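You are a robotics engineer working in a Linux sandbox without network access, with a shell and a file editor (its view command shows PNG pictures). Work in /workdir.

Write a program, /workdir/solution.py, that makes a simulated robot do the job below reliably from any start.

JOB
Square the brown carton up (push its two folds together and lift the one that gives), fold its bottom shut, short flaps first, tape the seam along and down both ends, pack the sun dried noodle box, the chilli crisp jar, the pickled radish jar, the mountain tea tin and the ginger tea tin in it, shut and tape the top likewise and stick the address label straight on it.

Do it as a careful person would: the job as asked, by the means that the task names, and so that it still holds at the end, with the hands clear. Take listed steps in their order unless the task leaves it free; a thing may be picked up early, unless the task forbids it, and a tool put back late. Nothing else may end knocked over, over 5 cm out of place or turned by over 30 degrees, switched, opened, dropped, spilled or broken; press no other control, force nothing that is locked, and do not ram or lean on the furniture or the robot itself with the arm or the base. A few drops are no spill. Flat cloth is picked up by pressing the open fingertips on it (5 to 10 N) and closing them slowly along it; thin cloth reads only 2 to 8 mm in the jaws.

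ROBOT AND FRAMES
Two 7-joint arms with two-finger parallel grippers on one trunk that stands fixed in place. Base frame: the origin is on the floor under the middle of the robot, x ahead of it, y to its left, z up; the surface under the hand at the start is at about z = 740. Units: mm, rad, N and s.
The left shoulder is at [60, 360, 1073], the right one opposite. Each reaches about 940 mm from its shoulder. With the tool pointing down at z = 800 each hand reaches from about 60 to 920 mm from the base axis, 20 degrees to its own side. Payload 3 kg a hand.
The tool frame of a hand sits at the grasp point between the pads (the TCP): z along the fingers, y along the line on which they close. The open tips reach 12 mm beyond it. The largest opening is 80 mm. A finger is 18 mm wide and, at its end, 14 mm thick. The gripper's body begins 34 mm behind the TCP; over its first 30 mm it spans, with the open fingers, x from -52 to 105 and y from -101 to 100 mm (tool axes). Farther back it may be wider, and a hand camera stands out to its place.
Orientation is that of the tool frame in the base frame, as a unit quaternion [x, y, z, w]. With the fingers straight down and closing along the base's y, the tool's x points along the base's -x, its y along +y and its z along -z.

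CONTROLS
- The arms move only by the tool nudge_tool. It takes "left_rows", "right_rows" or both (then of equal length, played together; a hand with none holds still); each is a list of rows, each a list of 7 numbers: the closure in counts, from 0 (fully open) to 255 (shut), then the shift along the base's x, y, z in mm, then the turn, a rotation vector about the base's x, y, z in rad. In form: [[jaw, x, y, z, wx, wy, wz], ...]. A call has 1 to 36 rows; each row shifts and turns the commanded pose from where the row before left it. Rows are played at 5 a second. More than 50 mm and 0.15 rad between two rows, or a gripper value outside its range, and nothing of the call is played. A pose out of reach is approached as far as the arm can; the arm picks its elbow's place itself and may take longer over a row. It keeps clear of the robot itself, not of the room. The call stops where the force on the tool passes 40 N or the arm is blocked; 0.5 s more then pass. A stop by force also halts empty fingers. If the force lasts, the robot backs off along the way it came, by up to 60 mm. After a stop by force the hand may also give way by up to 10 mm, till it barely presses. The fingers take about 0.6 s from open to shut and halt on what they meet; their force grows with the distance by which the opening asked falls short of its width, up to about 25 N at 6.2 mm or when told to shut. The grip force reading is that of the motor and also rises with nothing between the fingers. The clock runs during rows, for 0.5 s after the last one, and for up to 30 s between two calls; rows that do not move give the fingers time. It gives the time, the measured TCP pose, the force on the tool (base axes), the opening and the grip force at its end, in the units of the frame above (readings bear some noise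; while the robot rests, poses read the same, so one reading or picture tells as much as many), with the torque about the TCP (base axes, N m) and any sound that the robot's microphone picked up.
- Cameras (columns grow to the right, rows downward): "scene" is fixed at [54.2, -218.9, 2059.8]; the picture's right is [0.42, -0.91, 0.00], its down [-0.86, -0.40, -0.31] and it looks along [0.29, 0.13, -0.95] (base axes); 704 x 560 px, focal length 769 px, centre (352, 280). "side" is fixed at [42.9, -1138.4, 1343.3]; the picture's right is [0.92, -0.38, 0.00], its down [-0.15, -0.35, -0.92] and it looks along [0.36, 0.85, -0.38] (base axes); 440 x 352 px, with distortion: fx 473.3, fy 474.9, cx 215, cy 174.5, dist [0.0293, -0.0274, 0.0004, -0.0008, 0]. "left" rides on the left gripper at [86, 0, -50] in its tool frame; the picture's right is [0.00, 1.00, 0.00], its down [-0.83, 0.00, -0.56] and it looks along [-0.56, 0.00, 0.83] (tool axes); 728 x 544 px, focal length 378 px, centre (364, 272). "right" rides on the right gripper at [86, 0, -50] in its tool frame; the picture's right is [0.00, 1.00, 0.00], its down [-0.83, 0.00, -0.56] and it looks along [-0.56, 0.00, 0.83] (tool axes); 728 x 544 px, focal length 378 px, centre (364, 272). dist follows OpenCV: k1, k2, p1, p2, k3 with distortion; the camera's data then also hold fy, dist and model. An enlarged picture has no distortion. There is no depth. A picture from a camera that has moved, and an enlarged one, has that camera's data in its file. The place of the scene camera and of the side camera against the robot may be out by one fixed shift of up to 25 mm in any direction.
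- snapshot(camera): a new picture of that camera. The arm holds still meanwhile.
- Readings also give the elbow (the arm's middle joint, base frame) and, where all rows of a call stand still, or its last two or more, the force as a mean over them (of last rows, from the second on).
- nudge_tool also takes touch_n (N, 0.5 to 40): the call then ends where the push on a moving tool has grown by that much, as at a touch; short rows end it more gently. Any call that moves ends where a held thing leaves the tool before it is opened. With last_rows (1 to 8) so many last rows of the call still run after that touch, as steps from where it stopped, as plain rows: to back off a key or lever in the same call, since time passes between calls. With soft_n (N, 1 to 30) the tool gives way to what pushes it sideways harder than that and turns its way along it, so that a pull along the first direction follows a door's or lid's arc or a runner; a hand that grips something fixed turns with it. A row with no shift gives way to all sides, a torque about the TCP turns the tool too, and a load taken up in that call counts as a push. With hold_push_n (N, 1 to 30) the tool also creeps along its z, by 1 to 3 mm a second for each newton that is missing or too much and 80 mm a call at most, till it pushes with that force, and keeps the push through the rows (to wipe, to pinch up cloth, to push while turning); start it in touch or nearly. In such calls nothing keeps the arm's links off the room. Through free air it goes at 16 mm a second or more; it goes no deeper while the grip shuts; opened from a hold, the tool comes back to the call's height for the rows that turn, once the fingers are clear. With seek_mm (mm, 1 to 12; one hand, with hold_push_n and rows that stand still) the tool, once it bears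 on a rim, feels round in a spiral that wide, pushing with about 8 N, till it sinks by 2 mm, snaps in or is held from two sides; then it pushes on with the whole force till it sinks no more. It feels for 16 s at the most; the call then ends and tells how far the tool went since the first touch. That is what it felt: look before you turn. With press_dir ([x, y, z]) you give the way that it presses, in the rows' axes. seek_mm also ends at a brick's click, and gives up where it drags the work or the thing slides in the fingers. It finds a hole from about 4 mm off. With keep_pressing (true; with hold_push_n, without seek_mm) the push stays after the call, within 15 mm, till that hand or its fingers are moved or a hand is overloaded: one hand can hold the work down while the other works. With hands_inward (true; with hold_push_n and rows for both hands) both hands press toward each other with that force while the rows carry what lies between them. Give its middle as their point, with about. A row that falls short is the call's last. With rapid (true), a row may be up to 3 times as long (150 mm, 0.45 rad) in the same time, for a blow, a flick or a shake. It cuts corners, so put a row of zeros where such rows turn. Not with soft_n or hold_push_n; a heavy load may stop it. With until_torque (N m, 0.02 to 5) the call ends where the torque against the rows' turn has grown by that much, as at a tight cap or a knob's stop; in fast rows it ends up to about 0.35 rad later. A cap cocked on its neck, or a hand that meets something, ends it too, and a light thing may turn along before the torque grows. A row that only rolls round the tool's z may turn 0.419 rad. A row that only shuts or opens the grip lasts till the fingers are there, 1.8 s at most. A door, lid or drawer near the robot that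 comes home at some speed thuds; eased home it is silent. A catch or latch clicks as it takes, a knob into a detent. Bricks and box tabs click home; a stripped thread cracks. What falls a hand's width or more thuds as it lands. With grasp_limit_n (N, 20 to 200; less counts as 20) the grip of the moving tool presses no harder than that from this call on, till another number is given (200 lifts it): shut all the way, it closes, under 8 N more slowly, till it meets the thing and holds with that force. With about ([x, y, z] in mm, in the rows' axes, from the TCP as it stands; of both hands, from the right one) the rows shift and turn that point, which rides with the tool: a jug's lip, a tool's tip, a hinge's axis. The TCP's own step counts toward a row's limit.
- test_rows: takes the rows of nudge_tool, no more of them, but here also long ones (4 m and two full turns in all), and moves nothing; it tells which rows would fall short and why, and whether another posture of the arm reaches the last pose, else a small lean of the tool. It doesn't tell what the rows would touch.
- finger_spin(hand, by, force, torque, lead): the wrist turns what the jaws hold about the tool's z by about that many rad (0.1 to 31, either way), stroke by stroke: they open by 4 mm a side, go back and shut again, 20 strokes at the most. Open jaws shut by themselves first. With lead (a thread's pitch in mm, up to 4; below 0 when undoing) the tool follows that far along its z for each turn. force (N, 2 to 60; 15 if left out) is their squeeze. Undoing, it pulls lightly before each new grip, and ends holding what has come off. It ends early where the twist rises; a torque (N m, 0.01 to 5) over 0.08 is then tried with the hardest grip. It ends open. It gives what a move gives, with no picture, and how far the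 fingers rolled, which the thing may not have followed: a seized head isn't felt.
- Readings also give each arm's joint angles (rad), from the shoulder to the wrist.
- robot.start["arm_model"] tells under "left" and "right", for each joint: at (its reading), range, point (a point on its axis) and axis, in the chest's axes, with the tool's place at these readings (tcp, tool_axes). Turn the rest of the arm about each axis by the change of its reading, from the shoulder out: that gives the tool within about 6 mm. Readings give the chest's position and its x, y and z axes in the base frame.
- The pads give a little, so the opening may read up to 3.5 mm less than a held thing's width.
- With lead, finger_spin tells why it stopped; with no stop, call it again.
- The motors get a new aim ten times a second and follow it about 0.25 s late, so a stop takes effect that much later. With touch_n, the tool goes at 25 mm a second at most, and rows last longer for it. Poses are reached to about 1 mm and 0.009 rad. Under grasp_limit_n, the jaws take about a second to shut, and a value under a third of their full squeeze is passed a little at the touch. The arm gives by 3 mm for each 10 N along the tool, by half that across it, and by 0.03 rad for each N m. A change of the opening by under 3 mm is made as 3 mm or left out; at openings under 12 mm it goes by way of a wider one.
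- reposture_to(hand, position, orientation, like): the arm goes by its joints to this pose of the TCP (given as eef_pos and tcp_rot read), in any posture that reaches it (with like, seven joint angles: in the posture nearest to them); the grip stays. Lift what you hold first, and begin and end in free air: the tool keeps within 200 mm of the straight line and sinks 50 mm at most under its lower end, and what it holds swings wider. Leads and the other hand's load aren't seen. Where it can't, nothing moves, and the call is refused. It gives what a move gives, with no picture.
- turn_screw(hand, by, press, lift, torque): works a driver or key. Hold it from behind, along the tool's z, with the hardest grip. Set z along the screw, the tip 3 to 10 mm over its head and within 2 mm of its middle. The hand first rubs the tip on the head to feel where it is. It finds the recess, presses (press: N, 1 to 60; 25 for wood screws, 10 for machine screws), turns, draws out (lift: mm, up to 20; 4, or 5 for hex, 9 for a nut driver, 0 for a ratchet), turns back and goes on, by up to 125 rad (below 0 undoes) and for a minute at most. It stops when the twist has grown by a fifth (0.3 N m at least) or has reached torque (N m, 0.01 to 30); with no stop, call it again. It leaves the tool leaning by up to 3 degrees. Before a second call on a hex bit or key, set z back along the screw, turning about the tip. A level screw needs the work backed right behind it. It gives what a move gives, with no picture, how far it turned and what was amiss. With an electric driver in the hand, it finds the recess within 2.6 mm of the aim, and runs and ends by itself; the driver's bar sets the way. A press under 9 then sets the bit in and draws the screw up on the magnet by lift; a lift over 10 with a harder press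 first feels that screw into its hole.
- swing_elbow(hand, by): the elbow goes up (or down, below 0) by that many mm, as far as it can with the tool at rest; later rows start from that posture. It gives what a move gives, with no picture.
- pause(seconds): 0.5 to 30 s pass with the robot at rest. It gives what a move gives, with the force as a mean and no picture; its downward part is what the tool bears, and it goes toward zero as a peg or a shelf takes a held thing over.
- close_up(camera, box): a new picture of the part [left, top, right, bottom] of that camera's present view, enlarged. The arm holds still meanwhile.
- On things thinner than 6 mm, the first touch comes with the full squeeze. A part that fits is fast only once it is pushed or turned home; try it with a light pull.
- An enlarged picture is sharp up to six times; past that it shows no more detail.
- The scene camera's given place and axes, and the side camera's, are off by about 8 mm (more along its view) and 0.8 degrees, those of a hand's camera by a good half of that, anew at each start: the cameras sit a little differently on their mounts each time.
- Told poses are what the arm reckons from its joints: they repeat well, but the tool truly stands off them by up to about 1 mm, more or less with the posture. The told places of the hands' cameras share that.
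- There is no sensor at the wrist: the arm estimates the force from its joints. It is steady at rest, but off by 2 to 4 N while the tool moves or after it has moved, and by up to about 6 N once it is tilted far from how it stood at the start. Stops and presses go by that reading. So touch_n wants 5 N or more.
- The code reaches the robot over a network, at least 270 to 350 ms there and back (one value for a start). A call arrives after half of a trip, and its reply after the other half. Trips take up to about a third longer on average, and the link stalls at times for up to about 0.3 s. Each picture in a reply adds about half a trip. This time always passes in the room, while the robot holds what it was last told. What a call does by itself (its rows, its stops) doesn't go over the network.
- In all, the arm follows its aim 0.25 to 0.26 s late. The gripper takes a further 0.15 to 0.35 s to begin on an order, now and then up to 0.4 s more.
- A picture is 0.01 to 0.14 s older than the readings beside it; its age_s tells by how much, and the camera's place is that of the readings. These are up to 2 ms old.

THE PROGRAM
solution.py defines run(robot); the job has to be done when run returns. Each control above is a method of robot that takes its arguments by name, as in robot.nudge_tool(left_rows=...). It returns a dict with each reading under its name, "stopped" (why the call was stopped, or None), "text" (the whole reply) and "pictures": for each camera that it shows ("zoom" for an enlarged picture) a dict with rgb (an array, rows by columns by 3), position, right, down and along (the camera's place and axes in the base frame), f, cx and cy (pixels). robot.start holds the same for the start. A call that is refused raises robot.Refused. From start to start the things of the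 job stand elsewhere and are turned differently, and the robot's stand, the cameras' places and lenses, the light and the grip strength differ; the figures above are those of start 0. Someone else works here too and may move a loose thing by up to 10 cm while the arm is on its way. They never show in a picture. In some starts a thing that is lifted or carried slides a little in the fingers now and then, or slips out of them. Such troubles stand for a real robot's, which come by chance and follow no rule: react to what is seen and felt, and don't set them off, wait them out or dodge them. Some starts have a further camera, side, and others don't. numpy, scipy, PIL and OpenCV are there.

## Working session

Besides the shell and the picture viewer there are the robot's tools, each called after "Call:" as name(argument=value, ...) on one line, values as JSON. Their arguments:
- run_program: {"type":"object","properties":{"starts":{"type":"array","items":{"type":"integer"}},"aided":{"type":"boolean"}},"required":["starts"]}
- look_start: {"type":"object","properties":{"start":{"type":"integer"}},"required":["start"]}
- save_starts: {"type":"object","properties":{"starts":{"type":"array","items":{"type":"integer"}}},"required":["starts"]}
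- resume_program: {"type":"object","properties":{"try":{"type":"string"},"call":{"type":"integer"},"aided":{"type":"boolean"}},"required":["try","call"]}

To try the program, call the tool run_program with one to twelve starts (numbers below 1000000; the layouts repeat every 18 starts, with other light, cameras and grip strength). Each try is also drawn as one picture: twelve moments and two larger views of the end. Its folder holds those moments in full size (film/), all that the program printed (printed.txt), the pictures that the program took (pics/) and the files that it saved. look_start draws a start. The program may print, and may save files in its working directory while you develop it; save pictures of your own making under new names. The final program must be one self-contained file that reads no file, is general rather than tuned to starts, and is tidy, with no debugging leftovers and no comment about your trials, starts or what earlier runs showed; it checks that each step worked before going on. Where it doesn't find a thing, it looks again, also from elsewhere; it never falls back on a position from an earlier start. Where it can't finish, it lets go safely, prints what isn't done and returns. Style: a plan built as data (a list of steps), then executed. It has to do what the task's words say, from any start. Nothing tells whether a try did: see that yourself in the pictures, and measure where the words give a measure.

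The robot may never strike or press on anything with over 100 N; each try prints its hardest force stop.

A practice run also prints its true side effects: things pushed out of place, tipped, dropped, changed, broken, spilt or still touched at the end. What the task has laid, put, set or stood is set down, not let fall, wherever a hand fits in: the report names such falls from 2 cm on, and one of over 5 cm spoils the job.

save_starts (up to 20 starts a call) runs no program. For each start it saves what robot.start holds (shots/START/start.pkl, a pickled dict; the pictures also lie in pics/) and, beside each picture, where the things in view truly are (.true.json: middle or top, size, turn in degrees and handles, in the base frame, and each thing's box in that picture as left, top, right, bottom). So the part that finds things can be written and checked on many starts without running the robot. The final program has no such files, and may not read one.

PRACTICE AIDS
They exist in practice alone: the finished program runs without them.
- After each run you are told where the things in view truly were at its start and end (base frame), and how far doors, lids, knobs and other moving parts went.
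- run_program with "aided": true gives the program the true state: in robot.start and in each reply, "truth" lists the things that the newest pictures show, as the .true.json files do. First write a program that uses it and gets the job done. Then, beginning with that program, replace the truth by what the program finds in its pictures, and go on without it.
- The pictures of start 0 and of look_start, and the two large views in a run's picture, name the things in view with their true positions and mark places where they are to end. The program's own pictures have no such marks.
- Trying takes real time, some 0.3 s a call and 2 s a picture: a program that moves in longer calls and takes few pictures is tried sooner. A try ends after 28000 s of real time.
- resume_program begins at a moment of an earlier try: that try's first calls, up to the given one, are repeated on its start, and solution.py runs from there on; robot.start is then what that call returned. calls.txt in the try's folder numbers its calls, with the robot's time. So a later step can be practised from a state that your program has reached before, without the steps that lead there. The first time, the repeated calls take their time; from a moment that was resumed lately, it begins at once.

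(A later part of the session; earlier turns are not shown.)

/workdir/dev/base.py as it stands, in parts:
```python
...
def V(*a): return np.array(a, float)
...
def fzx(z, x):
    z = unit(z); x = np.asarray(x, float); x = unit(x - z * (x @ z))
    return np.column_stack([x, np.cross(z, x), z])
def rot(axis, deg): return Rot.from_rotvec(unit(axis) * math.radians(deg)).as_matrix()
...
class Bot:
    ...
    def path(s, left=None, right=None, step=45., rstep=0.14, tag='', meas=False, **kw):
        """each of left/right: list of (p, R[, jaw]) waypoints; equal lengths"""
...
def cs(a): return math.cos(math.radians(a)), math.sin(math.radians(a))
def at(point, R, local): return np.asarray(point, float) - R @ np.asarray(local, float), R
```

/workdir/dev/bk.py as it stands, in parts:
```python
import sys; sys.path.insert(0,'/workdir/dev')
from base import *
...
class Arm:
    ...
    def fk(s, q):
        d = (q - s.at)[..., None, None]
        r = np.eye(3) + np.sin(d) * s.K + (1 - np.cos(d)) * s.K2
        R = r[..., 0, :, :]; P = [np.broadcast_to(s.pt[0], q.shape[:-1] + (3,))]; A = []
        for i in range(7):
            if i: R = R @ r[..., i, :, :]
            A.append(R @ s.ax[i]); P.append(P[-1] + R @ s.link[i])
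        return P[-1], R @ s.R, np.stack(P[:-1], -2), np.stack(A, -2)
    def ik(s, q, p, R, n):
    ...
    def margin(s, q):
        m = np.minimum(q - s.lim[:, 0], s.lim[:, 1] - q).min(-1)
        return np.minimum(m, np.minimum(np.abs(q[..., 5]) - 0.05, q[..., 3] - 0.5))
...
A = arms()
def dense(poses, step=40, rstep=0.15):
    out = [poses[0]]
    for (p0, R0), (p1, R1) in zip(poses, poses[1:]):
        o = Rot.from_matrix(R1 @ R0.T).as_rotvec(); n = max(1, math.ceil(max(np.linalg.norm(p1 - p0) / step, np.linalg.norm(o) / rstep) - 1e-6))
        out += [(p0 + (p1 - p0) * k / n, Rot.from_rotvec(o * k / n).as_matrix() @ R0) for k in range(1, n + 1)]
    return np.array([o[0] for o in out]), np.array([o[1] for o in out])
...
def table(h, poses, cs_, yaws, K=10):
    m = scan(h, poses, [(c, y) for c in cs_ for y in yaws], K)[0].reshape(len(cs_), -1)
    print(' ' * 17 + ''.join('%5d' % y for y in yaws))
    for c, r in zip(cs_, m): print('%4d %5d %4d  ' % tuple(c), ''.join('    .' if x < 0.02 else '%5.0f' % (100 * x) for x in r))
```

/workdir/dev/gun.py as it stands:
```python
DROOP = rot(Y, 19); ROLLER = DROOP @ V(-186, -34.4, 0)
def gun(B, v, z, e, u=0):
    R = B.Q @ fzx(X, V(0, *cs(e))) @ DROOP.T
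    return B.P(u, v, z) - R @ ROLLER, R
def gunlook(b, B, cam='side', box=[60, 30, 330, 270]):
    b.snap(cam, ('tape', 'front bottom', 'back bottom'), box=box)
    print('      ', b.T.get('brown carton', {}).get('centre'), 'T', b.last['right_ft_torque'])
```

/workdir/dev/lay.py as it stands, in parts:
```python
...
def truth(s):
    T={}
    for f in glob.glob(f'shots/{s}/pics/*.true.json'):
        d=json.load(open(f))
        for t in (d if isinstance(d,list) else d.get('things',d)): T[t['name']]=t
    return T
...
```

```bash
cd /workdir; cat > dev/pl.py <<'E'
import sys; sys.path.insert(0,'/workdir/dev')
from bk import *
from gun import DROOP, ROLLER if False else None
E
cat > dev/pl.py <<'E'
import sys; sys.path.insert(0,'/workdir/dev')
from bk import *
DROOP = rot(Y, 19); ROLLER = DROOP @ V(-186, -34.4, 0)
def row(a, b, r, n): return [np.r_[V(*a) + (V(*b) - V(*a)) * t, r] for t in np.linspace(0, 1, n)]
HAND = np.array(row((0,-80,-54),(0,80,-54),21,9) + row((0,-76,-78),(0,76,-78),25,7) + row((-38,0,-55),(-38,0,-68),17,2)
    + row((96,0,-55),(104,0,-63),20,2) + row((40,0,-75),(80,0,-66),9,3) + row((0,0,-219),(0,0,-137),45,3) + [[58,0,-125,28]])
def fingers(w): return np.array(row((0,w/2+7,4),(0,w/2+13,-26),10,3) + row((0,-w/2-7,4),(0,-w/2-13,-26),10,3))
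GUN = np.array(row((113,0,0),(-10,0,0),19,6) + [[-78+30*math.cos(a),27.3+30*math.sin(a),0,34] for a in np.arange(6)*1.047] + row((-150,-15,-12),(-180,-28,-12),19,2)+row((-150,-15,12),(-180,-28,12),19,2))
GUN[:, :3] = GUN[:, :3] @ DROOP.T
def spheres(h, q, w=0, load=None):
    p, R, P, Ax = A[h].fk(q); E, W, a4, a6 = P[..., 3, :], P[..., 4, :], Ax[..., 3, :], Ax[..., 5, :]
    f = Ax[..., 4, :] * np.sign((Ax[..., 4, :] * (W - E)).sum(-1, keepdims=True)); J = p - 207 * R[..., 2]
    links = [(P[..., 0, :], P[..., 2, :], 62, 5), (E - 45 * a4, E + 45 * a4, 60, 3), (W - 354 * f, W - 234 * f, 57, 3),
             (W - 194 * f + 45 * a6, W - 64 * f + 82 * a6, 40, 4), (W - 5 * a6, W + 82 * a6, 48, 3), (W, J, 46, 3)]
    T = np.vstack([HAND, fingers(w)] + ([load] if load is not None else []))
    C = [a + (b - a) * t for a, b, r, n in links for t in np.linspace(0, 1, n)]
    C = np.concatenate([np.stack(C, -2), p[..., None, :] + T[:, :3] @ R.swapaxes(-1, -2)], -2)
    return C, np.r_[[r for a, b, r, n in links for k in range(n)], T[:, 3]]
def gap(a, b):
    D = np.linalg.norm(a[0][..., :, None, :] - b[0][..., None, :, :], axis=-1) - a[1][:, None] - b[1]
    return D.min((-1, -2))
def seeds(N, g):
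    return np.column_stack([g.uniform(-1, 1, N), g.uniform(-.5, .8, N), g.uniform(-.8, .8, N), g.uniform(1.2, 2.6, N), g.uniform(-2.4, 2.4, N), g.uniform(.6, 2.2, N), g.uniform(-3, 1.6, N)])
def track(h, poses, K=24, seed=0, q=None):
    """joint paths [K,T,7] and margins [K]"""
    a = A[h]; p, R = dense(poses)
    if q is None: q, e = a.ik(seeds(K, np.random.default_rng(seed)), p[0], R[0], 30)
    out = []; m = 9
    for k in range(len(p)):
        q, e = a.ik(q, p[k], R[k], 3); out.append(q)
        m = np.minimum(m, np.minimum(a.margin(q) - np.maximum(e - .5, 0), (a.fk(q)[2][:, 3, 2] - 1000) / 200))
    return np.stack(out, 1), m
def put(c, yaw, poses): Q = rot(Z, yaw); return [(V(*c) + Q @ p, Q @ R) for p, R in poses]
def gunp(s, z, e):
    """roller at s along the pull (toward -v), hand behind the carton"""
    R = fzx(-X, V(0, -cs(e)[0], cs(e)[1])) @ DROOP.T
    return V(0, -s, z) - R @ ROLLER, R
E
cat > /tmp/h1.py <<'E'
import sys; sys.path.insert(0,'/workdir/dev')
from pl import *
first=[gunp(-135,2,95),gunp(-110,2,95),gunp(-110,52,95),gunp(-104,62,90),gunp(-70,62,85)]
rest=[gunp(104,62,50),gunp(112,52,30),gunp(112,0,30),gunp(112,0,65)]
def hold(vc,phi,lam,cam):
    d=V(-math.sin(math.radians(phi)),math.cos(math.radians(phi)),0)   # where the hand leans: phi=0 to +v, 90 to the robot
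    z=-(Z*cs(lam)[0]+d*cs(lam)[1]); R=fzx(z,cam*(Z*cs(lam)[1]-d*cs(lam)[0]))
    return at(V(0,vc,51),R,[-8*cam,0,12])
H=[(vc,phi,lam,cam) for vc in (-50,-10,30) for phi in (0,30,60,120,150,180) for lam in (30,45,60) for cam in (1,-1)]
res={}
frames=[((x,y,z),yaw) for x,y in((370,-100),(460,-100),(550,-100)) for z in (859,792) for yaw in (-20,-5)]
for c,yaw in frames:
    q,m=track('right',put(c,yaw,first+rest),40); i=m.argmax(); n=len(dense(first)[0]); S=spheres('right',q[i,:n:2],22,GUN)
    print(c,yaw,'right margin %.2f'%m[i],q[i,0].round(1),q[i,-1].round(1))
    for hp in H:
        ql,ml=track('left',put(c,yaw,[hold(*hp)]),12); L=spheres('left',ql[:,0],70)
        g=gap((L[0][:,None],L[1]),S).min(1)
        res.setdefault(hp,[]).append(np.minimum(g,ml*200).max())
for hp in sorted(H,key=lambda k:-min(res[k]))[:22]: print(hp,np.round(res[hp]))
E
time python3 /tmp/h1.py
```

```text
(370, -100, 859) -20 right margin 0.54 [ 0.8  0.6 -0.4  1.5  1.   2.   0.8] [ 0.7 -0.1 -0.7  2.4  0.5  1.9 -0. ]
(370, -100, 859) -5 right margin 0.83 [ 0.9  0.6 -0.3  1.4  0.9  2.2  0.7] [ 0.7  0.1 -0.6  2.2  0.4  2.1 -0.3]
(370, -100, 792) -20 right margin 0.55 [-2.  -0.9  2.3  1.5  1.3  2.2  0.6] [-1.8 -0.3  1.8  2.4  0.6  2.  -0.4]
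(370, -100, 792) -5 right margin 0.83 [ 1.2  0.8 -0.7  1.4  1.1  2.2  0.5] [ 1.1  0.4 -1.   2.2  0.5  2.1 -0.5]
(460, -100, 859) -20 right margin 0.58 [-0.   1.1  1.   1.1  0.3  1.9  1.3] [-1.3  0.6  1.4  2.1  0.2  1.8  0.4]
(460, -100, 859) -5 right margin 0.47 [0.1 1.1 1.  1.  0.2 2.1 1.2] [-1.   0.8  1.3  1.9  0.   2.1  0.4]
(460, -100, 792) -20 right margin 0.60 [0.  1.1 0.8 1.1 0.3 1.8 1.2] [-0.9  0.5  1.   2.2  0.3  1.8  0.2]
(460, -100, 792) -5 right margin 0.51 [0.1 1.2 1.  1.  0.1 2.  1.2] [-0.9  0.9  1.1  1.9 -0.   2.   0.4]
(550, -100, 859) -20 right margin -50.10 [0.1 1.4 1.1 0.5 0.  2.2 1.4] [-1.1  1.2  1.4  1.8 -0.1  1.9  0.8]
(550, -100, 859) -5 right margin -63.47 [0.3 1.4 1.  0.3 0.1 2.4 1.3] [-0.8  1.1  1.3  1.4 -0.1  2.2  0.6]
(550, -100, 792) -20 right margin -49.78 [0.2 1.5 1.  0.4 0.  2.2 1.3] [-1.   1.1  1.3  1.8 -0.   1.8  0.6]
(550, -100, 792) -5 right margin -55.50 [0.3 1.4 1.  0.5 0.  2.3 1.2] [-0.7  1.2  1.2  1.4 -0.2  2.2  0.5]
(-50, 60, 45, -1) [ 2.  2.  2.  2.  2.  2.  2.  2.  2. -1.  2.  2.]
(-50, 30, 30, 1) [ 1.  1.  1.  1.  1.  1.  1.  1.  1. -7.  1.  1.]
(-50, 30, 30, -1) [ 1.  1.  1.  1.  1.  1.  1. -5.  1. -7.  1.  1.]
(-50, 60, 60, 1) [ -8.  -8.  -8.  -8.  -8.  -8.  -8.  -8.  -8. -14.  -8.  -8.]
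(-50, 60, 60, -1) [ -8.  -8.  -8.  -8.  -8.  -8.  -8.  -8.  -8. -14.  -8.  -8.]
(-50, 30, 45, 1) [ -6.  -6.  -6.  -6.  -6.  -6.  -6.  -6.  -6. -14.  -6.  -6.]
(-50, 30, 45, -1) [ -6.  -6.  -6.  -6.  -6.  -6.  -6.  -6.  -6. -14.  -6.  -6.]
(-50, 60, 30, -1) [  7.   9.   9.   2.   9.   9.   9.   7.   9. -17.   5.   5.]
(-50, 30, 60, 1) [ -6.  -6.  -6.  -6.  -6.  -6.  -6.  -6.  -6. -21.  -6. -10.]
(-50, 30, 60, -1) [ -6.  -6.  -6.  -6.  -6.  -6.  -6.  -6.  -6. -21.  -6. -10.]
(-50, 60, 45, 1) [  2.   2.   2.   2.   2.   2.   2.  -0.   2. -24.   2.  -7.]
(30, 120, 45, -1) [-15. -15. -15. -15. -15. -15. -15. -15. -15. -24. -15. -15.]
(30, 120, 45, 1) [-15. -15. -15. -15. -15. -15. -15. -15. -15. -24. -15. -15.]
(-10, 30, 30, -1) [-22. -22. -22. -22. -22. -22. -22. -22. -22. -29. -22. -22.]
(-10, 30, 30, 1) [-22. -22. -22. -22. -22. -22. -22. -22. -22. -29. -22. -22.]
(-10, 60, 30, -1) [-25. -25. -25. -25. -25. -25. -25. -25. -25. -29. -25. -25.]
(-10, 60, 60, -1) [-30. -30. -30. -30. -30. -30. -29. -30. -30. -28. -30. -29.]
(-10, 60, 60, 1) [-30. -30. -30. -30. -30. -30. -30. -30. -30. -28. -30. -29.]
(-10, 60, 45, 1) [-29. -29. -29. -29. -29. -29. -29. -29. -29. -31. -29. -29.]
(-10, 60, 45, -1) [-29. -29. -29. -29. -29. -29. -29. -29. -29. -31. -29. -29.]
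(-10, 30, 45, 1) [-25. -25. -25. -25. -25. -25. -25. -25. -25. -32. -25. -28.]
(-10, 30, 45, -1) [-25. -25. -25. -25. -25. -25. -25. -25. -25. -32. -25. -28.]
real	0m21.165s
user	0m18.630s
sys	0m2.657s
```

```bash
cd /workdir; sed -i 's/^first=.*/first=[gunp(-135,2,125),gunp(-110,2,125),gunp(-110,52,125),gunp(-104,62,112),gunp(-80,62,112)]/; s/^H=.*/H=[(vc,phi,lam,cam) for vc in (-70,-45) for phi in (0,30,45,60,120,135,150,180) for lam in (0,15,30,45) for cam in (1,-1)]/; s/^frames=.*/frames=[((x,y,z),yaw) for x,y,yaw in((370,-100,-5),(370,-170,-5),(460,-100,-15),(460,-170,-15),(520,-170,-25),(540,-100,-40)) for z in (859,792)]/' /tmp/h1.py; time python3 /tmp/h1.py
```

```text
(370, -100, 859) -5 right margin 0.30 [0.4 1.2 0.8 0.8 0.3 2.1 1.7] [-1.2  0.5  1.4  2.2  0.2  2.   0.2]
(370, -100, 792) -5 right margin 0.27 [0.4 1.3 0.8 0.8 0.2 2.1 1.6] [-1.   0.5  1.2  2.2  0.1  1.8  0.1]
(370, -170, 859) -5 right margin 0.71 [0.5 0.9 0.2 1.2 0.6 2.2 1.4] [-0.   0.1 -0.   2.2  0.2  2.1 -0.3]
(370, -170, 792) -5 right margin 0.70 [0.6 1.  0.2 1.2 0.6 2.1 1.3] [-0.   0.2 -0.   2.2  0.2  2.  -0.3]
(460, -100, 859) -15 right margin -60.46 [0.3 1.4 1.1 0.5 0.  2.2 1.9] [-1.2  1.4  1.6  2.1 -0.2  1.9  0.9]
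(460, -100, 792) -15 right margin -67.18 [0.4 1.5 1.  0.4 0.  2.2 1.8] [-1.2  1.3  1.4  2.1 -0.2  1.8  0.8]
(460, -170, 859) -15 right margin -25.31 [0.3 1.4 1.1 0.5 0.  2.3 1.8] [-1.3  1.6  1.7  2.  -0.3  2.1  1.1]
(460, -170, 792) -15 right margin -33.36 [0.4 1.5 0.8 0.3 0.2 2.3 1.7] [-1.3  1.1  1.3  2.  -0.2  1.9  0.5]
(520, -170, 859) -25 right margin -90.40 [0.1 1.4 1.  0.6 0.1 2.2 1.8] [-1.4  1.2  1.5  2.  -0.1  1.9  0.8]
(520, -170, 792) -25 right margin -95.55 [0.3 1.5 0.8 0.3 0.1 2.3 1.7] [-1.3  1.3  1.4  2.  -0.2  1.8  0.8]
(540, -100, 859) -40 right margin -115.87 [0.1 1.4 1.1 0.5 0.  2.  2. ] [-1.4  1.4  1.6  2.3 -0.1  1.4  1. ]
(540, -100, 792) -40 right margin -125.50 [0.1 1.5 0.9 0.5 0.1 2.  1.9] [-1.4  1.3  1.4  2.3 -0.1  1.4  0.9]
(-45, 30, 45, 1) [-14.  16.  31.  31. -13.  12.  -9.   6.  -0.  -1.  11.  10.]
(-45, 45, 45, 1) [-10.  19.  23.  23. -12.   0. -18.  -4.  -3.   2.  10.  10.]
(-45, 45, 45, -1) [  1.  -3.  16.   2.  10.  15. -18.   4.  10.  10.  -4.   2.]
(-70, 30, 45, -1) [ 16.   0.  26.  30.  10.  16. -18.   7.  -0.   0. -21. -15.]
(-70, 45, 45, 1) [-20.  12.   6.  34. -11.   2. -22. -18.   1.   2.   6.  27.]
(-70, 45, 45, -1) [  0.   3.  37.   2.  -8.  19. -22. -16.  19.  19.  10.  11.]
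(-70, 30, 45, 1) [-24.  11.  48.  48. -10.  12. -18.  -2.  -2.  -4.   9.  27.]
(-45, 60, 45, -1) [ 18.  18.  17.  18.  -8.   3. -23. -26.  13.  15.   6.   6.]
(-45, 30, 30, -1) [ 10.  17.  17.  17.   2.   2. -27. -22.  -6. -11. -16. -14.]
(-45, 30, 45, -1) [  1. -15.   8.  15.  -2.  -3.  -5.  15. -19. -14. -27. -21.]
(-45, 60, 45, 1) [ -4.  11.  18.  18. -11.   2. -23. -33.  -5.   5.   6.   6.]
(-45, 30, 30, 1) [-13.   4. -32.  19. -23.  -4. -32. -33. -22. -17.   5.  21.]
(-45, 45, 30, -1) [ -4.   6.  12.   5. -10.   9. -35. -20.  12.  -6.   6.   8.]
(-70, 30, 30, -1) [-12.   0.  13.  32. -13.  -6. -36. -37.  -7. -25.  -4.  -5.]
(-70, 30, 30, 1) [-35. -11. -27.   2. -34.  -7. -36. -37. -19. -25.   7.  35.]
(-70, 45, 30, 1) [-37. -21. -19.  -8. -33. -14. -38. -37. -19. -16.  -2.  36.]
(-70, 45, 30, -1) [-26. -10.   6.  17. -28.   4. -38. -37.  -0. -14.  17.  19.]
(-45, 45, 30, 1) [-29. -38. -28.  -6. -23.  -8. -35. -20. -21. -16.  -1.  31.]
(-70, 0, 45, -1) [  8.   2.   8.   8.   1.  -1. -17. -21. -16. -16. -41. -41.]
(-70, 0, 45, 1) [-29.   8.   9.   9. -20.  -3. -25. -21. -16. -16. -41. -41.]
(-70, 60, 45, -1) [ 20.  34.  25.  39. -21.   4. -40. -43.   3.  10.  21.  21.]
(-70, 60, 45, 1) [-16.   1.   7.  39. -21.   1. -40. -43.   2.  -4.   4.  16.]
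real	0m30.006s
user	0m26.597s
sys	0m3.246s
```

```bash
cd /workdir; grep -h " q " runs/04[4-9]_start11/printed.txt | tail -5; head -8 runs/049_start11/printed.txt | cut -c1-250; cat > /tmp/h2.py <<'E'
import sys; sys.path.insert(0,'/workdir/dev')
from pl import *
def st(e1,e4,ec): return [gunp(-135,2,e1),gunp(-110,2,e1),gunp(-110,52,e1),gunp(-104,62,min(e1,110)),gunp(-80,62,min(e1,110)),gunp(104,62,60),gunp(112,52,e4),gunp(112,0,e4),gunp(112,0,ec)]
for e1,e4,ec in ((100,35,65),):
  print(e1,e4,ec)
  table('right',st(e1,e4,ec),[V(x,y,z) for z in (859,) for x in (340,400,460,520,580) for y in (-250,-170,-90,-10)],[-180,-165,-150,-135,-120,-105,-90,-75,-60,-45,-30,-15,0,15,30,45],K=10)
E
time python3 /tmp/h2.py
```

```text
    q ('l', [-1.728, -0.333, 2.398, 2.213, 1.319, 0.698, -1.941]) ('r', [0.407, 0.178, -0.26, 2.686, 1.515, 0.037, -1.473])
    q ('l', [-1.723, -0.326, 2.393, 2.215, 1.319, 0.698, -1.943]) ('r', [-0.223, -0.208, 0.286, 2.803, 1.34, 0.293, -0.841])
    q ('l', [-0.864, 0.586, 1.244, 1.897, -0.063, 1.171, -1.765]) ('r', [-0.581, -0.953, 1.129, 2.728, 2.796, 0.281, 1.716])
   SNAP C back bottom 90.3; C front bottom 90.3; C left bottom 90.0; C left wall 89.5; C right bottom 90.0
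      box [ 486.  -105.5  859. ] yaw -4.0 tilt 90
     in hand [-47.5  17.5  16.5] [ 41.    0.2 -14.6] [0.21, -0.01, 0.39] 25.9
 t 287.7 | r [ 480.3 -188.  1107.7] F[ 0.  -3.4 -0.9] w22.0 
    >> heard: rip
    off right [-0.1 -2.6  1.1] 0.033
     in hand [-46.8  17.3  17.2] [ 42.5  -0.3 -12.8] [-0.32, 0.31, 0.26] 26.1
 t 289.5 | r [ 480.2 -186.3 1128.1] F[ 0.2 -2.  -3.4] w22.0 
100 35 65
                  -180 -165 -150 -135 -120 -105  -90  -75  -60  -45  -30  -15    0   15   30   45
 340  -250  859       .    .    .    .    .    .    .    .    4   27   50   69   84   85   88   81
 340  -170  859       .    .    .    .    .    .    .    .    .   13   36   60   82   82   80   83
 340   -90  859       .    .    .    .    .    .    .    .    .    .   25   53   80   85   75   66
 340   -10  859       .    .    .    .    .    .    .    .    .    .   21   49   67   61   65   57
 400  -250  859       .    .    .    .    .    .    .    .   17   40   66   86   80   78   71   77
 400  -170  859       .    .    .    .    .    .    .    .    .   25   52   80   84   75   67   58
 400   -90  859       .    .   11    .    8    .    .    .    .   20   43   73   72   74   62   41
 400   -10  859       3    8    .    .    .    .    .    .    .    8   36   37    8    .   21    .
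 460  -250  859       .    .    .    .    .    .    .    .   26   55   84   83   71   62   43   15
 460  -170  859       .    .    .    5    .    .    .    .   10   40   70   65   66   61   38    .
 460   -90  859       8    .    .    .    .    .    .    .    .   30   47   24   15   29   16    .
 460   -10  859      17    .    .    .    .    .    .    .    .   24    .    .    .    .    .    .
 520  -250  859       .    .    6    .    .    .    .   15   39   49   37   34   48    .    .    .
 520  -170  859       .    .    .    .    .    .    .    .   25   36    .    .    .    9    .    .
 520   -90  859      11    .    .    .    .    .    .    .   17    .    .    .    .    .    .    .
 520   -10  859      33    .    .    .    .    .    6    .   14    .    .    .    .    .    .    .
 580  -250  859       .    .    .    .    .    .    .   21    .    .    .    .    .    .    .    .
 580  -170  859       .    .    .    .    .    .    .   11    .    .    .    .    .    .    .    .
 580   -90  859       .    .    .    .    .    3    .    7    .    .    .    .    .    .    .    .
 580   -10  859      23    .    .    .    .    .   17    .    .    .    .    .    .    .    .    .
real	0m2.075s
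user	0m2.004s
sys	0m0.136s
```

```bash
cd /workdir; cat > /tmp/h3.py <<'E'
import sys; sys.path.insert(0,'/workdir/dev')
from pl import *
def gunf(s,z,e,dr=26):
    D=rot(Y,dr); R=fzx(-X,V(0,-cs(e)[0],cs(e)[1]))@D.T
    return V(0,-s,z)-R@D@V(-186,-34.4,0), R@rot(Z,180)
def st(g,e1,e4,ec): return [g(-135,2,e1),g(-110,2,e1),g(-110,52,e1),g(-104,62,min(e1,110)),g(-80,62,min(e1,110)),g(104,62,60),g(112,52,e4),g(112,0,e4),g(112,0,ec)]
yaws=[-225,-210,-195,-180,-165,-150,-135,-120,-105,-90,-75,-60,-45,-30,-15,0,15]
C=[V(x,y,859) for x in (400,460,520,580,640,700) for y in (-250,-150,-50)]
table('right',st(gunf,100,35,65),C,yaws,K=16)
table('right',st(gunp,100,35,65),C[6:],yaws,K=16)
E
time python3 /tmp/h3.py
```

```text
                  -225 -210 -195 -180 -165 -150 -135 -120 -105  -90  -75  -60  -45  -30  -15    0   15
 400  -250  859       .    .    .    .    .    .    .    .    .    .    .    5   30   42    4   46    .
 400  -150  859       .    .    .    .    .    .    .    .    .    .    .    .   11   14    .    7   35
 400   -50  859       .    .    .    .    .    .    .    2    5    .    .    .    .   25    .   56   39
 460  -250  859       .    .    .    9    .    .    .    .    .    .    .   15   41   44   43    8    .
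 460  -150  859       .    .    .   10   20    .    .    .    .    .    .    .   24   56   30   38   26
 460   -50  859       .    .    .    .    .    .    .   14    .    .    .    .   13   27    .    .    .
 520  -250  859       .    .    6   28    .    .    5    .    .    .    .   26   18   42   20   38    .
 520  -150  859       .    2    2    .    .    .    2    .    .    .    .   11   32    .    .    .   19
 520   -50  859       .    .    9    .    3    .    .    .    .    .    .    5    .    .    .    .    .
 580  -250  859       8    .    8   18   17    .    .    .    .    .   10    .    .    .    .    .    .
 580  -150  859       .    .    .    2    .    .    .    .    .    .    2    .    .    .    .    .    .
 580   -50  859       .    .    .    .    .    .    .    .    .    6    5    .    .    .    .    .    .
 640  -250  859       .    .    .    .    .    .    .    .    .    5    .    .    .    .    .    .    .
 640  -150  859       .    .    .    .    .    .    .    .   12    7    .    .    .    .    .    .    .
 640   -50  859       .    .    .    .    .    .    .    .    .    .    .    .    .    .    .    .    .
 700  -250  859       .    .    .    .    .    .    .    6    .    .    .    .    .    .    .    .    .
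 700  -150  859       .    .    .    .    .    .    .    .   10    .    .    .    .    .    .    .    .
 700   -50  859       .    .    .    .    .    .    .    .    .    .    .    .    .    .    .    .    .
                  -225 -210 -195 -180 -165 -150 -135 -120 -105  -90  -75  -60  -45  -30  -15    0   15
 520  -250  859       .    .   11    .    .    .    .    .    .    .    8   40   51   36   35   48    .
 520  -150  859       .    3   13    9    .    .    .    .    .    .    .   23   31    .    .    .    .
 520   -50  859       .   11   21   20    .    .    .    .    .    .    .   13    .    .    .    .    .
 580  -250  859       8   20    7    .    .    .    .    .    .    .   22    .    .    .    .    .    .
 580  -150  859       .   21   29    2    .    .    .    .    .    .   10    .    .    .    .    .    .
 580   -50  859       .    .   36   15    .    .    .    .    .   11   10    .    .    .    .    .    .
 640  -250  859      16   34    .    .    .    .    .   11    3   11    .    .    .    .    .    .    .
 640  -150  859       .   22   29    .    .    4    .    .   17   12    .    .    .    .    .    .    .
 640   -50  859       .    .   12    .    .    .    .    .    9   16    .    .    .    .    .    .    .
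 700  -250  859       .   46    .    .    .    .    .   21    .    .    .    .    .    .    .    .    .
 700  -150  859       .    .   24    .   10    .    .    .   25    .    .    .    .    .    .    .    .
 700   -50  859       .    .    .    4    .    .    .    .   17    .    .    .    .    .    .    .    .
real	0m4.671s
user	0m4.528s
sys	0m0.245s
```

```bash
cd /workdir; cat > /tmp/h4.py <<'E'
import sys; sys.path.insert(0,'/workdir/dev')
from pl import *
np.set_printoptions(precision=2)
def st(g,e1,e4,ec): return [g(-135,2,e1),g(-110,52,e1),g(0,62,80),g(104,62,60),g(112,0,e4),g(112,0,ec)]
for c,yaw in (((520,-100,859),-90),((520,-100,859),-120),((580,-100,859),-180),((520,-100,859),-65)):
    print(c,yaw)
    for P in put(c,yaw,st(gunp,100,35,65)):
        q,m=track('right',[P],200); i=np.argsort(-m)
        print('  ',P[0].round(),'%.2f'%m[i[0]],q[i[0],0],'E',A['right'].fk(q[i[0],0])[2][3].round(), (m>0.1).sum())
E
time python3 /tmp/h4.py
```

```text
(520, -100, 859) -90
   [ 721. -100. 1038.] 0.90 [ 0.54  0.63 -0.54  1.6   1.57  1.54  1.18] E [ 290. -272. 1287.] 117
   [ 696. -100. 1088.] 0.86 [ 0.71  0.53 -0.73  1.69  1.58  1.59  1.22] E [ 257. -263. 1315.] 116
   [ 522. -100. 1110.] 0.65 [-0.74 -0.24  0.9   2.38  1.58  1.33  0.78] E [  84. -295. 1392.] 130
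   [ 353. -100. 1099.] 0.23 [ 1.77 -1.3  -1.05  2.64  2.36 -0.28 -0.77] E [ 187. -634. 1198.] 59
   [ 275. -100.  994.] 0.06 [ 1.57 -1.26 -1.42  2.97  2.62  0.14 -1.81] E [ 143. -657. 1181.] 0
   [ 361. -100. 1042.] 0.20 [ 1.8  -1.34 -1.23  2.67  2.25 -0.25 -0.74] E [ 204. -635. 1174.] 92
(520, -100, 859) -120
   [ 694. -201. 1038.] 0.96 [ 0.28  0.25 -0.23  2.07  1.71  1.01  1.07] E [ 216. -335. 1359.] 102
   [ 673. -188. 1088.] 0.91 [ 0.27  0.12 -0.18  2.13  1.66  0.96  1.15] E [ 177. -343. 1378.] 106
   [ 521. -101. 1110.] 0.52 [ 0.47 -0.29 -0.02  2.52  2.03  0.57  0.66] E [  49. -368. 1399.] 123
   [ 375.  -16. 1099.] 0.29 [-0.09 -0.86  1.01  2.74  2.57  0.57  0.6 ] E [-144. -272. 1313.] 65
   [308.  22. 994.] 0.13 [ 0.85 -0.27  0.24  2.84 -2.74  0.84 -1.14] E [  41. -352. 1399.] 43
   [ 382.  -20. 1042.] 0.18 [-0.32 -1.08  1.32  2.82  2.68  0.84  0.85] E [-169. -199. 1241.] 35
(580, -100, 859) -180
   [ 580. -301. 1038.] 0.18 [ 1.45 -1.1  -1.45  2.64 -2.68  0.81 -1.21] E [ 107. -645. 1225.] 3
   [ 580. -276. 1088.] 0.37 [ 1.45 -1.05 -1.3   2.62 -2.5   0.82 -1.25] E [ 108. -631. 1249.] 27
   [ 580. -102. 1110.] 0.66 [ 1.26 -0.18 -0.69  2.37 -1.99  0.71 -1.12] E [ 111. -372. 1395.] 119
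   [ 580.   67. 1099.] 1.04 [ 0.33  0.25  0.59  2.   -1.73  1.09 -1.55] E [ 182. -270. 1363.] 113
   [580. 145. 994.] 1.13 [ 0.99  0.6   0.01  1.71 -1.63  1.23 -1.84] E [ 194. -153. 1287.] 95
   [ 580.   59. 1042.] 0.99 [ 0.45  0.3   0.44  2.04 -1.8   1.05 -1.34] E [ 192. -258. 1354.] 105
(520, -100, 859) -65
   [ 702.  -15. 1038.] 0.67 [-0.17  0.95  0.68  1.17  0.68  1.46  1.41] E [ 359. -360. 1204.] 120
   [ 680.  -26. 1088.] 0.77 [0.13 0.7  0.12 1.27 1.09 1.66 1.3 ] E [ 322. -316. 1263.] 124
   [ 521.  -99. 1110.] 0.94 [-1.72 -0.33  1.75  2.09  1.37  1.82  0.67] E [ 158. -257. 1367.] 141
   [ 368. -171. 1099.] 0.39 [ 1.84  0.99 -2.09  2.65  1.53  2.42  0.13] E [  65. -108. 1281.] 152
   [ 298. -203.  994.] 0.10 [ 1.75  1.01 -1.89  2.93  1.51  2.43 -0.65] E [  91.  -96. 1263.] 3
   [ 376. -167. 1042.] 0.39 [ 1.78  0.93 -1.92  2.64  1.53  2.32  0.08] E [  88. -113. 1285.] 149
real	0m1.171s
user	0m1.289s
sys	0m0.055s
```

```bash
cd /workdir; for r in 021 022 030 040; do echo "=== $r"; sed -n '/^def run/,$p' runs/${r}_start11/solution.py; done; cat dev/sq.py dev/tip.py | head -70; python3 - <<'E'
import sys; sys.path.insert(0,'dev')
from lay import truth
for s in range(18):
    T=truth(s); print(s,{(t['foot_top_z'][0]) for n,t in T.items() if 'foot_top_z' in t and 'label'!=n[-5:]},[T[n]['size'] for n in ('brown carton','ginger tea tin','chilli crisp jar','sun dried noodle box') if n in T])
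E
```

```text
=== 021
def run(robot):
    b = Bot(robot)
    RL = fzx(-Z, Y); x = 378
    snap = lambda: b.snap('side', ('left wall', 'inside'), box=[60, 130, 320, 340])
    w = 60; t = 15
    RH = rot(X, t) @ fzx(-Z, -X)
    def hook(a, ya, side=0, down=0):
        c, s = cs(a)
        C = V(x, ya - 200 - 140 * c, 744 + 140 * s)
        return at(C + V(0, -4 * s + side, 4 - down), RH, [0, -w / 2, 12 - w * math.tan(math.radians(t))])
    def stop(a, ya, pre):
        c, s = cs(a); tilt = np.interp(a, [15, 55], [0, 12])
        R = rot(X, -tilt) @ RL
        n = V(0, s, c); hinge = V(x, ya, 744)
        L = at([x, ya, 742], R, [-8, 0, 12])[0]
        L[2] += max(0, 742 - (L + R @ V(8, 0, 12))[2])
        need = max([4 * s] + [(4 - (L + R @ V(*o) - hinge) @ n) / s for o in ((-52, 0, -42), (-52, 0, -80)) if a > 40])
        return L + Y * (need - pre), R
    YA = lambda a: 48 - 100 * (cs(24)[0] - cs(min(a, 90))[0])
    H = hook(24, 48, -10, -10)
    b.path(right=[(b.cmd['right'][0] + V(0, -10, 0), None), (b.cmd['right'][0] + V(0, -10, 80), None), (H[0] + 60 * Z, H[1], 64), H])
    def run1(lst, tag='', down=1, side=2):
        b.path(left=[stop(a, YA(a), side) for a in lst], right=[hook(a, YA(a), side, down) for a in lst], tag=tag, step=10)
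    run1([24]); snap()
    run1(np.arange(27, 91, 3.)); snap()
    for i in range(3):
        b.last = robot.pause(seconds=10); b.show('pause')
    ya = YA(90)
    def back(a0, a1): 
        lst = np.linspace(a0, a1, 20)
        b.path(left=[stop(a, ya, 2) for a in lst], right=[hook(a, ya, 0, np.interp(a, sorted([a0, a1]), [-25, 0] if a1 < a0 else [0, -25])) for a in lst], step=10)
    back(90, 30); snap()
=== 022
def run(robot):
    b = Bot(robot); b.jaw['right'] = 64
    RL = fzx(-Z, Y); x = 378
    snap = lambda: b.snap('side', ('left wall', 'inside'), box=[60, 130, 320, 340])
    w = 60; t = 15
    RH = rot(X, t) @ fzx(-Z, -X)
    def hook(a, ya, side=0, down=0):
        c, s = cs(a)
        C = V(x, ya - 200 - 140 * c, 744 + 140 * s)
        return at(C + V(0, -4 * s + side, 4 - down), RH, [0, -w / 2, 12 - w * math.tan(math.radians(t))])
    def stop(a, ya, pre):
        c, s = cs(a); tilt = np.interp(a, [15, 55], [0, 12])
        R = rot(X, -tilt) @ RL
        n = V(0, s, c); hinge = V(x, ya, 744)
        L = at([x, ya, 745], R, [-8, 0, 12])[0]
        L[2] += max(0, 745 - (L + R @ V(8, 0, 12))[2])
        need = max([4 * s] + [(4 - (L + R @ V(*o) - hinge) @ n) / s for o in ((-52, 0, -42), (-52, 0, -80)) if a > 40])
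        return L + Y * (need - pre), R
    ya = -30
    lst = np.arange(88, 103, 2.)
    b.path(left=[stop(a, ya, 3) for a in lst], right=[hook(a, ya, 2, np.interp(a, [88, 102], [1, 6])) for a in lst], step=10); snap()
    b.by('left', [0, 15, 0], step=5); snap()
    b.by('left', [0, 60, 250])
    def arc(a0, a1, d0, d1):
        b.path(right=[hook(a, ya, 0, d) for a, d in zip(np.linspace(a0, a1, 16), np.linspace(d0, d1, 16))], step=10, tag=str(a1)); snap()
    arc(102, 125, 6, 4)
    arc(125, 150, 4, 3)
    arc(150, 120, 3, 2)
    arc(120, 95, 2, 0)
    arc(95, 75, 0, -10)
    b.by('right', [0, -40, 60]); snap()
=== 030
def run(robot):
    b = Bot(robot)
    def snap():
        b.snap('side', ('left wall', 'back bottom', 'front top'), box=[40, 60, 330, 300])
        print('      ', [(t['centre'], t.get('yaw'), t.get('tilt')) for n, t in b.T.items() if n in ('brown carton', 'brown carton back wall')])
    y = -114
    def pose(H, phi, s=52, e=None):
        c, si = cs(phi); d = V(-c, 0, si)
        c, si = cs(phi if e is None else e)
        return H + d * s, fzx(V(c, 0, -si), Y)
    H0 = V(330, y, 885)
    b.by('right', [0, -160, 50])
    p, R = pose(H0, 0, e=35)
    b.path(left=[(p - R[:, 2] * 60 + 30 * Z, R, 0), (p - X * 50, R), (p, R), (p, R, 185), (p, R), (p, R)]); b.joints(); snap()
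    b.path(left=[pose(H0, a, e=35) + (int(185 + a * 2),) for a in np.linspace(5, 35, 7)] + [(None, None, 255)] * 3); snap()
    def hinge(th, px): return V(px, y, 740) + rot(Y, th) @ V(-166, 0, 145)
    for th0, th1 in ((0, 20), (20, 40), (40, 60), (60, 75), (75, 90)):
        lst = []
        for th in np.linspace(th0, th1, 6)[1:]:
            beta = np.interp(th, [0, 20, 60, 90], [35, 35, 35, 20])
            lst.append(pose(hinge(th, np.interp(th, [0, 40], [496, 420])) + Z * np.interp(th, [0, 20, 80, 90], [0, 1, 1, 0]), th + beta))
        b.path(left=lst, step=15, tag=str(th1)); snap()
    b.joints()
    b.path(left=[pose(hinge(90, 420), 100)], step=10); snap()
    b.path(left=[(None, None, 150)] * 4); snap()
    b.by('left', [0, 0, 80]); snap()
=== 040
def run(robot):
    b = Bot(robot); B = Box(b, 'bottom')
    def look():
        b.snap('side', ('bottom', 'left wall'), box=[60, 60, 330, 300]); print('      ', b.T.get('brown carton', {}).get('centre'))
    def F(a, r=54, v=-91):
        Rr = rot(Y, -a)
        return B.P(*(V(70, 0, 48) + Rr @ V(2, v, r))), B.Q @ Rr @ fzx(Y, Z)
    b.go('right', V(520, -330, 1050))
    b.repost('right', *F(0, 90, -200), [-0.15, 0.33, -0.15, 2.2, 1.36, 1.78, 0.58])
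    RH = B.Q @ fzx(-Z, -X)
    b.path(left=[(B.P(-38, 0, 170), RH, 0), (B.P(-38, 0, 100), RH)])
    b.path(left=[(B.P(-38, 0, 56), RH)], step=10); look()
    b.path(right=[F(0, 54, -150) + (150,), F(0)], step=20)
    b.path(right=[F(0) + (255,)]); look()
    b.path(right=[F(a) for a in np.linspace(0, 30, 7)[1:]]); look()
    b.path(right=[F(a) for a in np.linspace(30, 60, 7)[1:]]); look(); b.joints()
    RT = B.Q @ fzx(-Z, Y)
    b.path(left=[(B.P(-38, 0, 165), RH), (B.P(-50, 70, 175), RH), (B.P(-50, 70, 175), RT)]); look(); b.joints()
    b.path(left=[(B.P(-50, 70, 48 + 12 + 50), RT)], step=20)
    b.path(left=[(B.P(-20, 70, 48 + 12 + 50), RT), (B.P(0, 70, 48 + 12 + 48), RT)], step=8); look()
    b.path(left=[(B.P(0, 70, 48 + 12 + 24), RT)], step=6); look()
    b.path(right=[F(60) + (225,)]); b.path(right=[F(60, 54, -170)], step=15); look()
    b.path(left=[(B.P(0, 70, 48 + 12 + 4), RT)], step=5); look()
    b.path(left=[(B.P(0, 70, 48 + 12 + 1), RT)], step=5); B.look()
def square(b, O, yaw, snap=True):
    """O: flat centre on the table"""
    F = rot(Z, yaw)
    W = lambda p, R: (O + F @ p, F @ R)
    def stage(a, pre):
        c, s = cs(a)
        shift = min(100, 0.9 * 200 * (cs(2)[0] - c))
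        C = V(0, -170 + shift, 4); A = C + V(0, 140 + 200 * c, 200 * s)
        RL = fzx(-Z, -Y)
        d = np.interp(a, [2, 60], [9, 14])
        L = at(A + V(0, 4 * s - pre, -d), RL, [8, 0, 12])
        RR = fzx(-Z, -Y)
        p = at(C + V(0, 0, -2), RR, [-8, 0, 12])[0]
        n = V(0, -s, c)
        need = max([4 * s] + [(4 - (p + RR @ V(*o) - C) @ n) / s for o in ((-52, 0, -42), (-52, 0, -80)) if a > 30])
        return W(*L), W(p + Y * (pre - need), RR)
    def run1(lst, **kw):
        w = [stage(*e) for e in lst]
        b.path(left=[e[0] for e in w], right=[e[1] for e in w], **kw)
    L, R = stage(2, -6)
    b.path(left=[(L[0] + 150 * Z, L[1], 120), (L[0] + 15 * Z, L[1])], right=[(R[0] + 150 * Z, R[1], 120), (R[0] + 15 * Z, R[1])])
    run1([(2, -6)], step=5)
    run1([(2, 9.5)], step=2)
    run1([(a, np.interp(a, [2, 5, 11, 20], [9.5, 9.5, 4.5, 2.5])) for a in np.arange(2.7, 20, .7)])
    if snap: b.snap('side', ('left wall', 'inside'), box=[60, 130, 320, 340])
    for a0, a1 in ((20, 45), (45, 60), (60, 75), (75, 90)):
        run1([(a, 2.) for a in np.linspace(a0, a1, 11)[1:]], tag=str(a1))
        if snap: b.snap('side', ('left wall', 'inside'), box=[60, 130, 320, 340])
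    run1([(90, -5)], step=2)
    run1([(90, -25)], step=5)
    if snap: b.snap('side', ('left wall', 'inside'), box=[60, 130, 320, 340])
def tip(b, cen, half, cen2, grip, r0=-45, e=30, jaw=80, pre=4.5, outline=None, snap=None, rp=0, fine=0):
    """cen: carton centre; half: half width across the hands; grip: (x, z) of the contact from the centre; outline: corners (x, z) from the centre"""
    def pose(phi, c, gap, up=0):
        Q = rot(Y, phi); out = {}
        ce, se = cs(e)
        R = Q @ rot(Y, r0) @ fzx(V(0, -ce, -se), Z)
        out['left'] = at(c + Q @ V(grip[0], half + gap, grip[1]) + up * Z, R, [8, 0, 12]) + (jaw,)
        R = rot(Y, rp * (phi - 45)) @ rot(Z, 12) @ fzx(V(0, ce, -se), Z)
        k = min((V(8, 12, 12), V(8, -12, 12)), key=lambda v: -(R @ v)[1])
        out['right'] = at(c + Q @ V(grip[0], -half - gap, grip[1]) + up * Z, R, k) + (255,)
        return out
    def run(lst, **kw):
        b.path(left=[p['left'] for p in lst], right=[p['right'] for p in lst], **kw)
    P = pose(0, cen, 60, 130)
    b.repost('left', *P['left'][:2], [0.46, 0.07, 0.09, 2.7, 2.3, 1., -0.68]); b.repost('right', *P['right'][:2], [0.8, 0, -0.6, 2.8, 1.8, 1.1, 0])
    run([pose(0, cen, 40, 90), pose(0, cen, 25), pose(0, cen, 8)]); b.joints()
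    run([pose(0, cen, -pre)], step=3)
    lst = []
    for phi in np.linspace(0, 90, 16):
        c = cen + (cen2 - cen) * phi / 90
        c[2] = 740 + 10 - min((rot(Y, phi) @ V(x, 0, z))[2] for x, z in outline)
        lst.append(pose(phi, c, -pre))
    if fine:
        for l in lst[:fine]:
            run([l], step=6); snap()
        return
    run(lst[:8], step=20)
    if snap: snap()
    run(lst[8:], step=20)
    if snap: snap()
    run([pose(90, cen2 + 1 * Z, -pre)], step=3)
    run([pose(90, cen2, 10)], step=3); b.joints()
    run([pose(90, cen2, 40, 10), pose(90, cen2, 80, 110)])
0 {740.0} [[47.0, 47.0, 68.0], [50.0, 50.0, 64.0], [116.0, 44.0, 40.0]]
1 {740.0} [[200.0, 96.0, 4.0], [47.0, 47.0, 68.0], [50.0, 50.0, 64.0], [116.0, 44.0, 40.0]]
2 {740.0} [[200.0, 96.0, 4.0], [47.0, 47.0, 68.0], [50.0, 50.0, 64.0], [116.0, 44.0, 40.0]]
3 {740.0} [[200.0, 96.0, 4.0], [47.0, 47.0, 68.0], [50.0, 50.0, 64.0], [116.0, 44.0, 40.0]]
4 {740.0} [[200.0, 96.0, 4.0], [47.0, 47.0, 68.0], [50.0, 50.0, 64.0], [116.0, 44.0, 40.0]]
5 {740.0} [[200.0, 96.0, 4.0], [47.0, 47.0, 68.0], [50.0, 50.0, 64.0], [116.0, 44.0, 40.0]]
6 {740.0} [[200.0, 96.0, 4.0], [47.0, 47.0, 68.0], [50.0, 50.0, 64.0], [116.0, 44.0, 40.0]]
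7 {740.0} [[200.0, 96.0, 4.0], [47.0, 47.0, 68.0], [50.0, 50.0, 64.0], [116.0, 44.0, 40.0]]
8 {740.0} [[200.0, 96.0, 4.0], [47.0, 47.0, 68.0], [50.0, 50.0, 64.0], [116.0, 44.0, 40.0]]
9 {740.0} [[200.0, 96.0, 4.0], [47.0, 47.0, 68.0], [50.0, 50.0, 64.0], [116.0, 44.0, 40.0]]
10 {740.0} [[200.0, 96.0, 4.0], [47.0, 47.0, 68.0], [50.0, 50.0, 64.0], [116.0, 44.0, 40.0]]
11 {740.0} [[200.0, 96.0, 4.0], [47.0, 47.0, 68.0], [50.0, 50.0, 64.0], [116.0, 44.0, 40.0]]
12 {740.0} [[200.0, 96.0, 4.0], [47.0, 47.0, 68.0], [50.0, 50.0, 64.0], [116.0, 44.0, 40.0]]
13 {740.0} [[47.0, 47.0, 68.0], [50.0, 50.0, 64.0], [116.0, 44.0, 40.0]]
14 {740.0} [[200.0, 96.0, 4.0], [47.0, 47.0, 68.0], [50.0, 50.0, 64.0], [116.0, 44.0, 40.0]]
15 {740.0} [[200.0, 96.0, 4.0], [47.0, 47.0, 68.0], [50.0, 50.0, 64.0], [116.0, 44.0, 40.0]]
16 {740.0} [[200.0, 96.0, 4.0], [47.0, 47.0, 68.0], [50.0, 50.0, 64.0], [116.0, 44.0, 40.0]]
17 {740.0} [[200.0, 96.0, 4.0], [47.0, 47.0, 68.0], [50.0, 50.0, 64.0], [116.0, 44.0, 40.0]]
```

```bash
cd /workdir; cut -c1-200 runs/030_start11/printed.txt | grep -v "^ t\|q (" | tail -32; grep -n "flap\|wall" runs/030_start11/printed.txt | tail -3 | cut -c1-200
```

```text
   SNAP C back bottom 0.4; C front top 0.3; C left wall 89.6
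       [([378.0, -113.0, 742.0], -90.0, 0), ([378.0, -114.0, 885.0], None, None)]
   SNAP C back bottom -12.9; C front top 4.5; C left wall 88.7
       [([371.0, -112.0, 749.0], -90.0, 6), ([386.0, -115.0, 892.0], None, None)]
20 t 107.8 | l [ 322.8 -113.9  977.8] F[ 0.5  1.4 -1.4] w7.2 
   SNAP C back bottom -12.2; C left wall 87.2
       [([337.0, -108.0, 792.0], -90.0, 29), ([406.0, -115.0, 918.0], None, None)]
40 t 110.7 | l [ 373.  -113.3 1009.2] F[ 0.  -0.2 -2.3] w3.4 
   SNAP C back bottom -3.4; C left wall 85.6
       [([267.0, -103.0, 864.0], -90.0, 71), ([403.0, -114.0, 910.0], None, None)]
60 t 114.3 | l [ 467.8 -113.9 1008.7] F[ 0.3  0.7 -0.8] w3.4 
   SNAP C back bottom -3.2; C left wall 85.6
       [([319.0, -105.0, 909.0], -90.0, 91), ([462.0, -115.0, 906.0], None, None)]
75 t 116.7 | l [ 528.5 -113.9  989.9] F[ 2.1  0.  -1.9] w3.4 
   SNAP C back bottom -3.2; C left wall 85.6
       [([369.0, -104.0, 910.0], -90.0, 99), ([510.0, -114.0, 888.0], None, None)]
90 t 119.1 | l [ 582.8 -113.6  955.5] F[ 0.5 -1.8  0.7] w3.4 
   SNAP C back bottom -3.2; C left wall 85.6
       [([414.0, -105.0, 897.0], -90.0, 106), ([551.0, -115.0, 856.0], None, None)]
   SNAP C back bottom 0.7; C left wall 85.6
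       [([415.0, -104.0, 884.0], -90.0, 101), ([555.0, -114.0, 857.0], None, None)]
   SNAP C back bottom 0.4; C left wall 85.6
       [([405.0, -104.0, 876.0], -90.0, 97), ([548.0, -114.0, 858.0], None, None)]
   SNAP C back bottom -0.3; C left wall 85.5
       [([403.0, -103.0, 859.0], -90.0, 90), ([546.0, -115.0, 859.0], None, None)]
26:   SNAP C back bottom 0.7; C left wall 85.6
29:   SNAP C back bottom 0.4; C left wall 85.6
32:   SNAP C back bottom -0.3; C left wall 85.5
```

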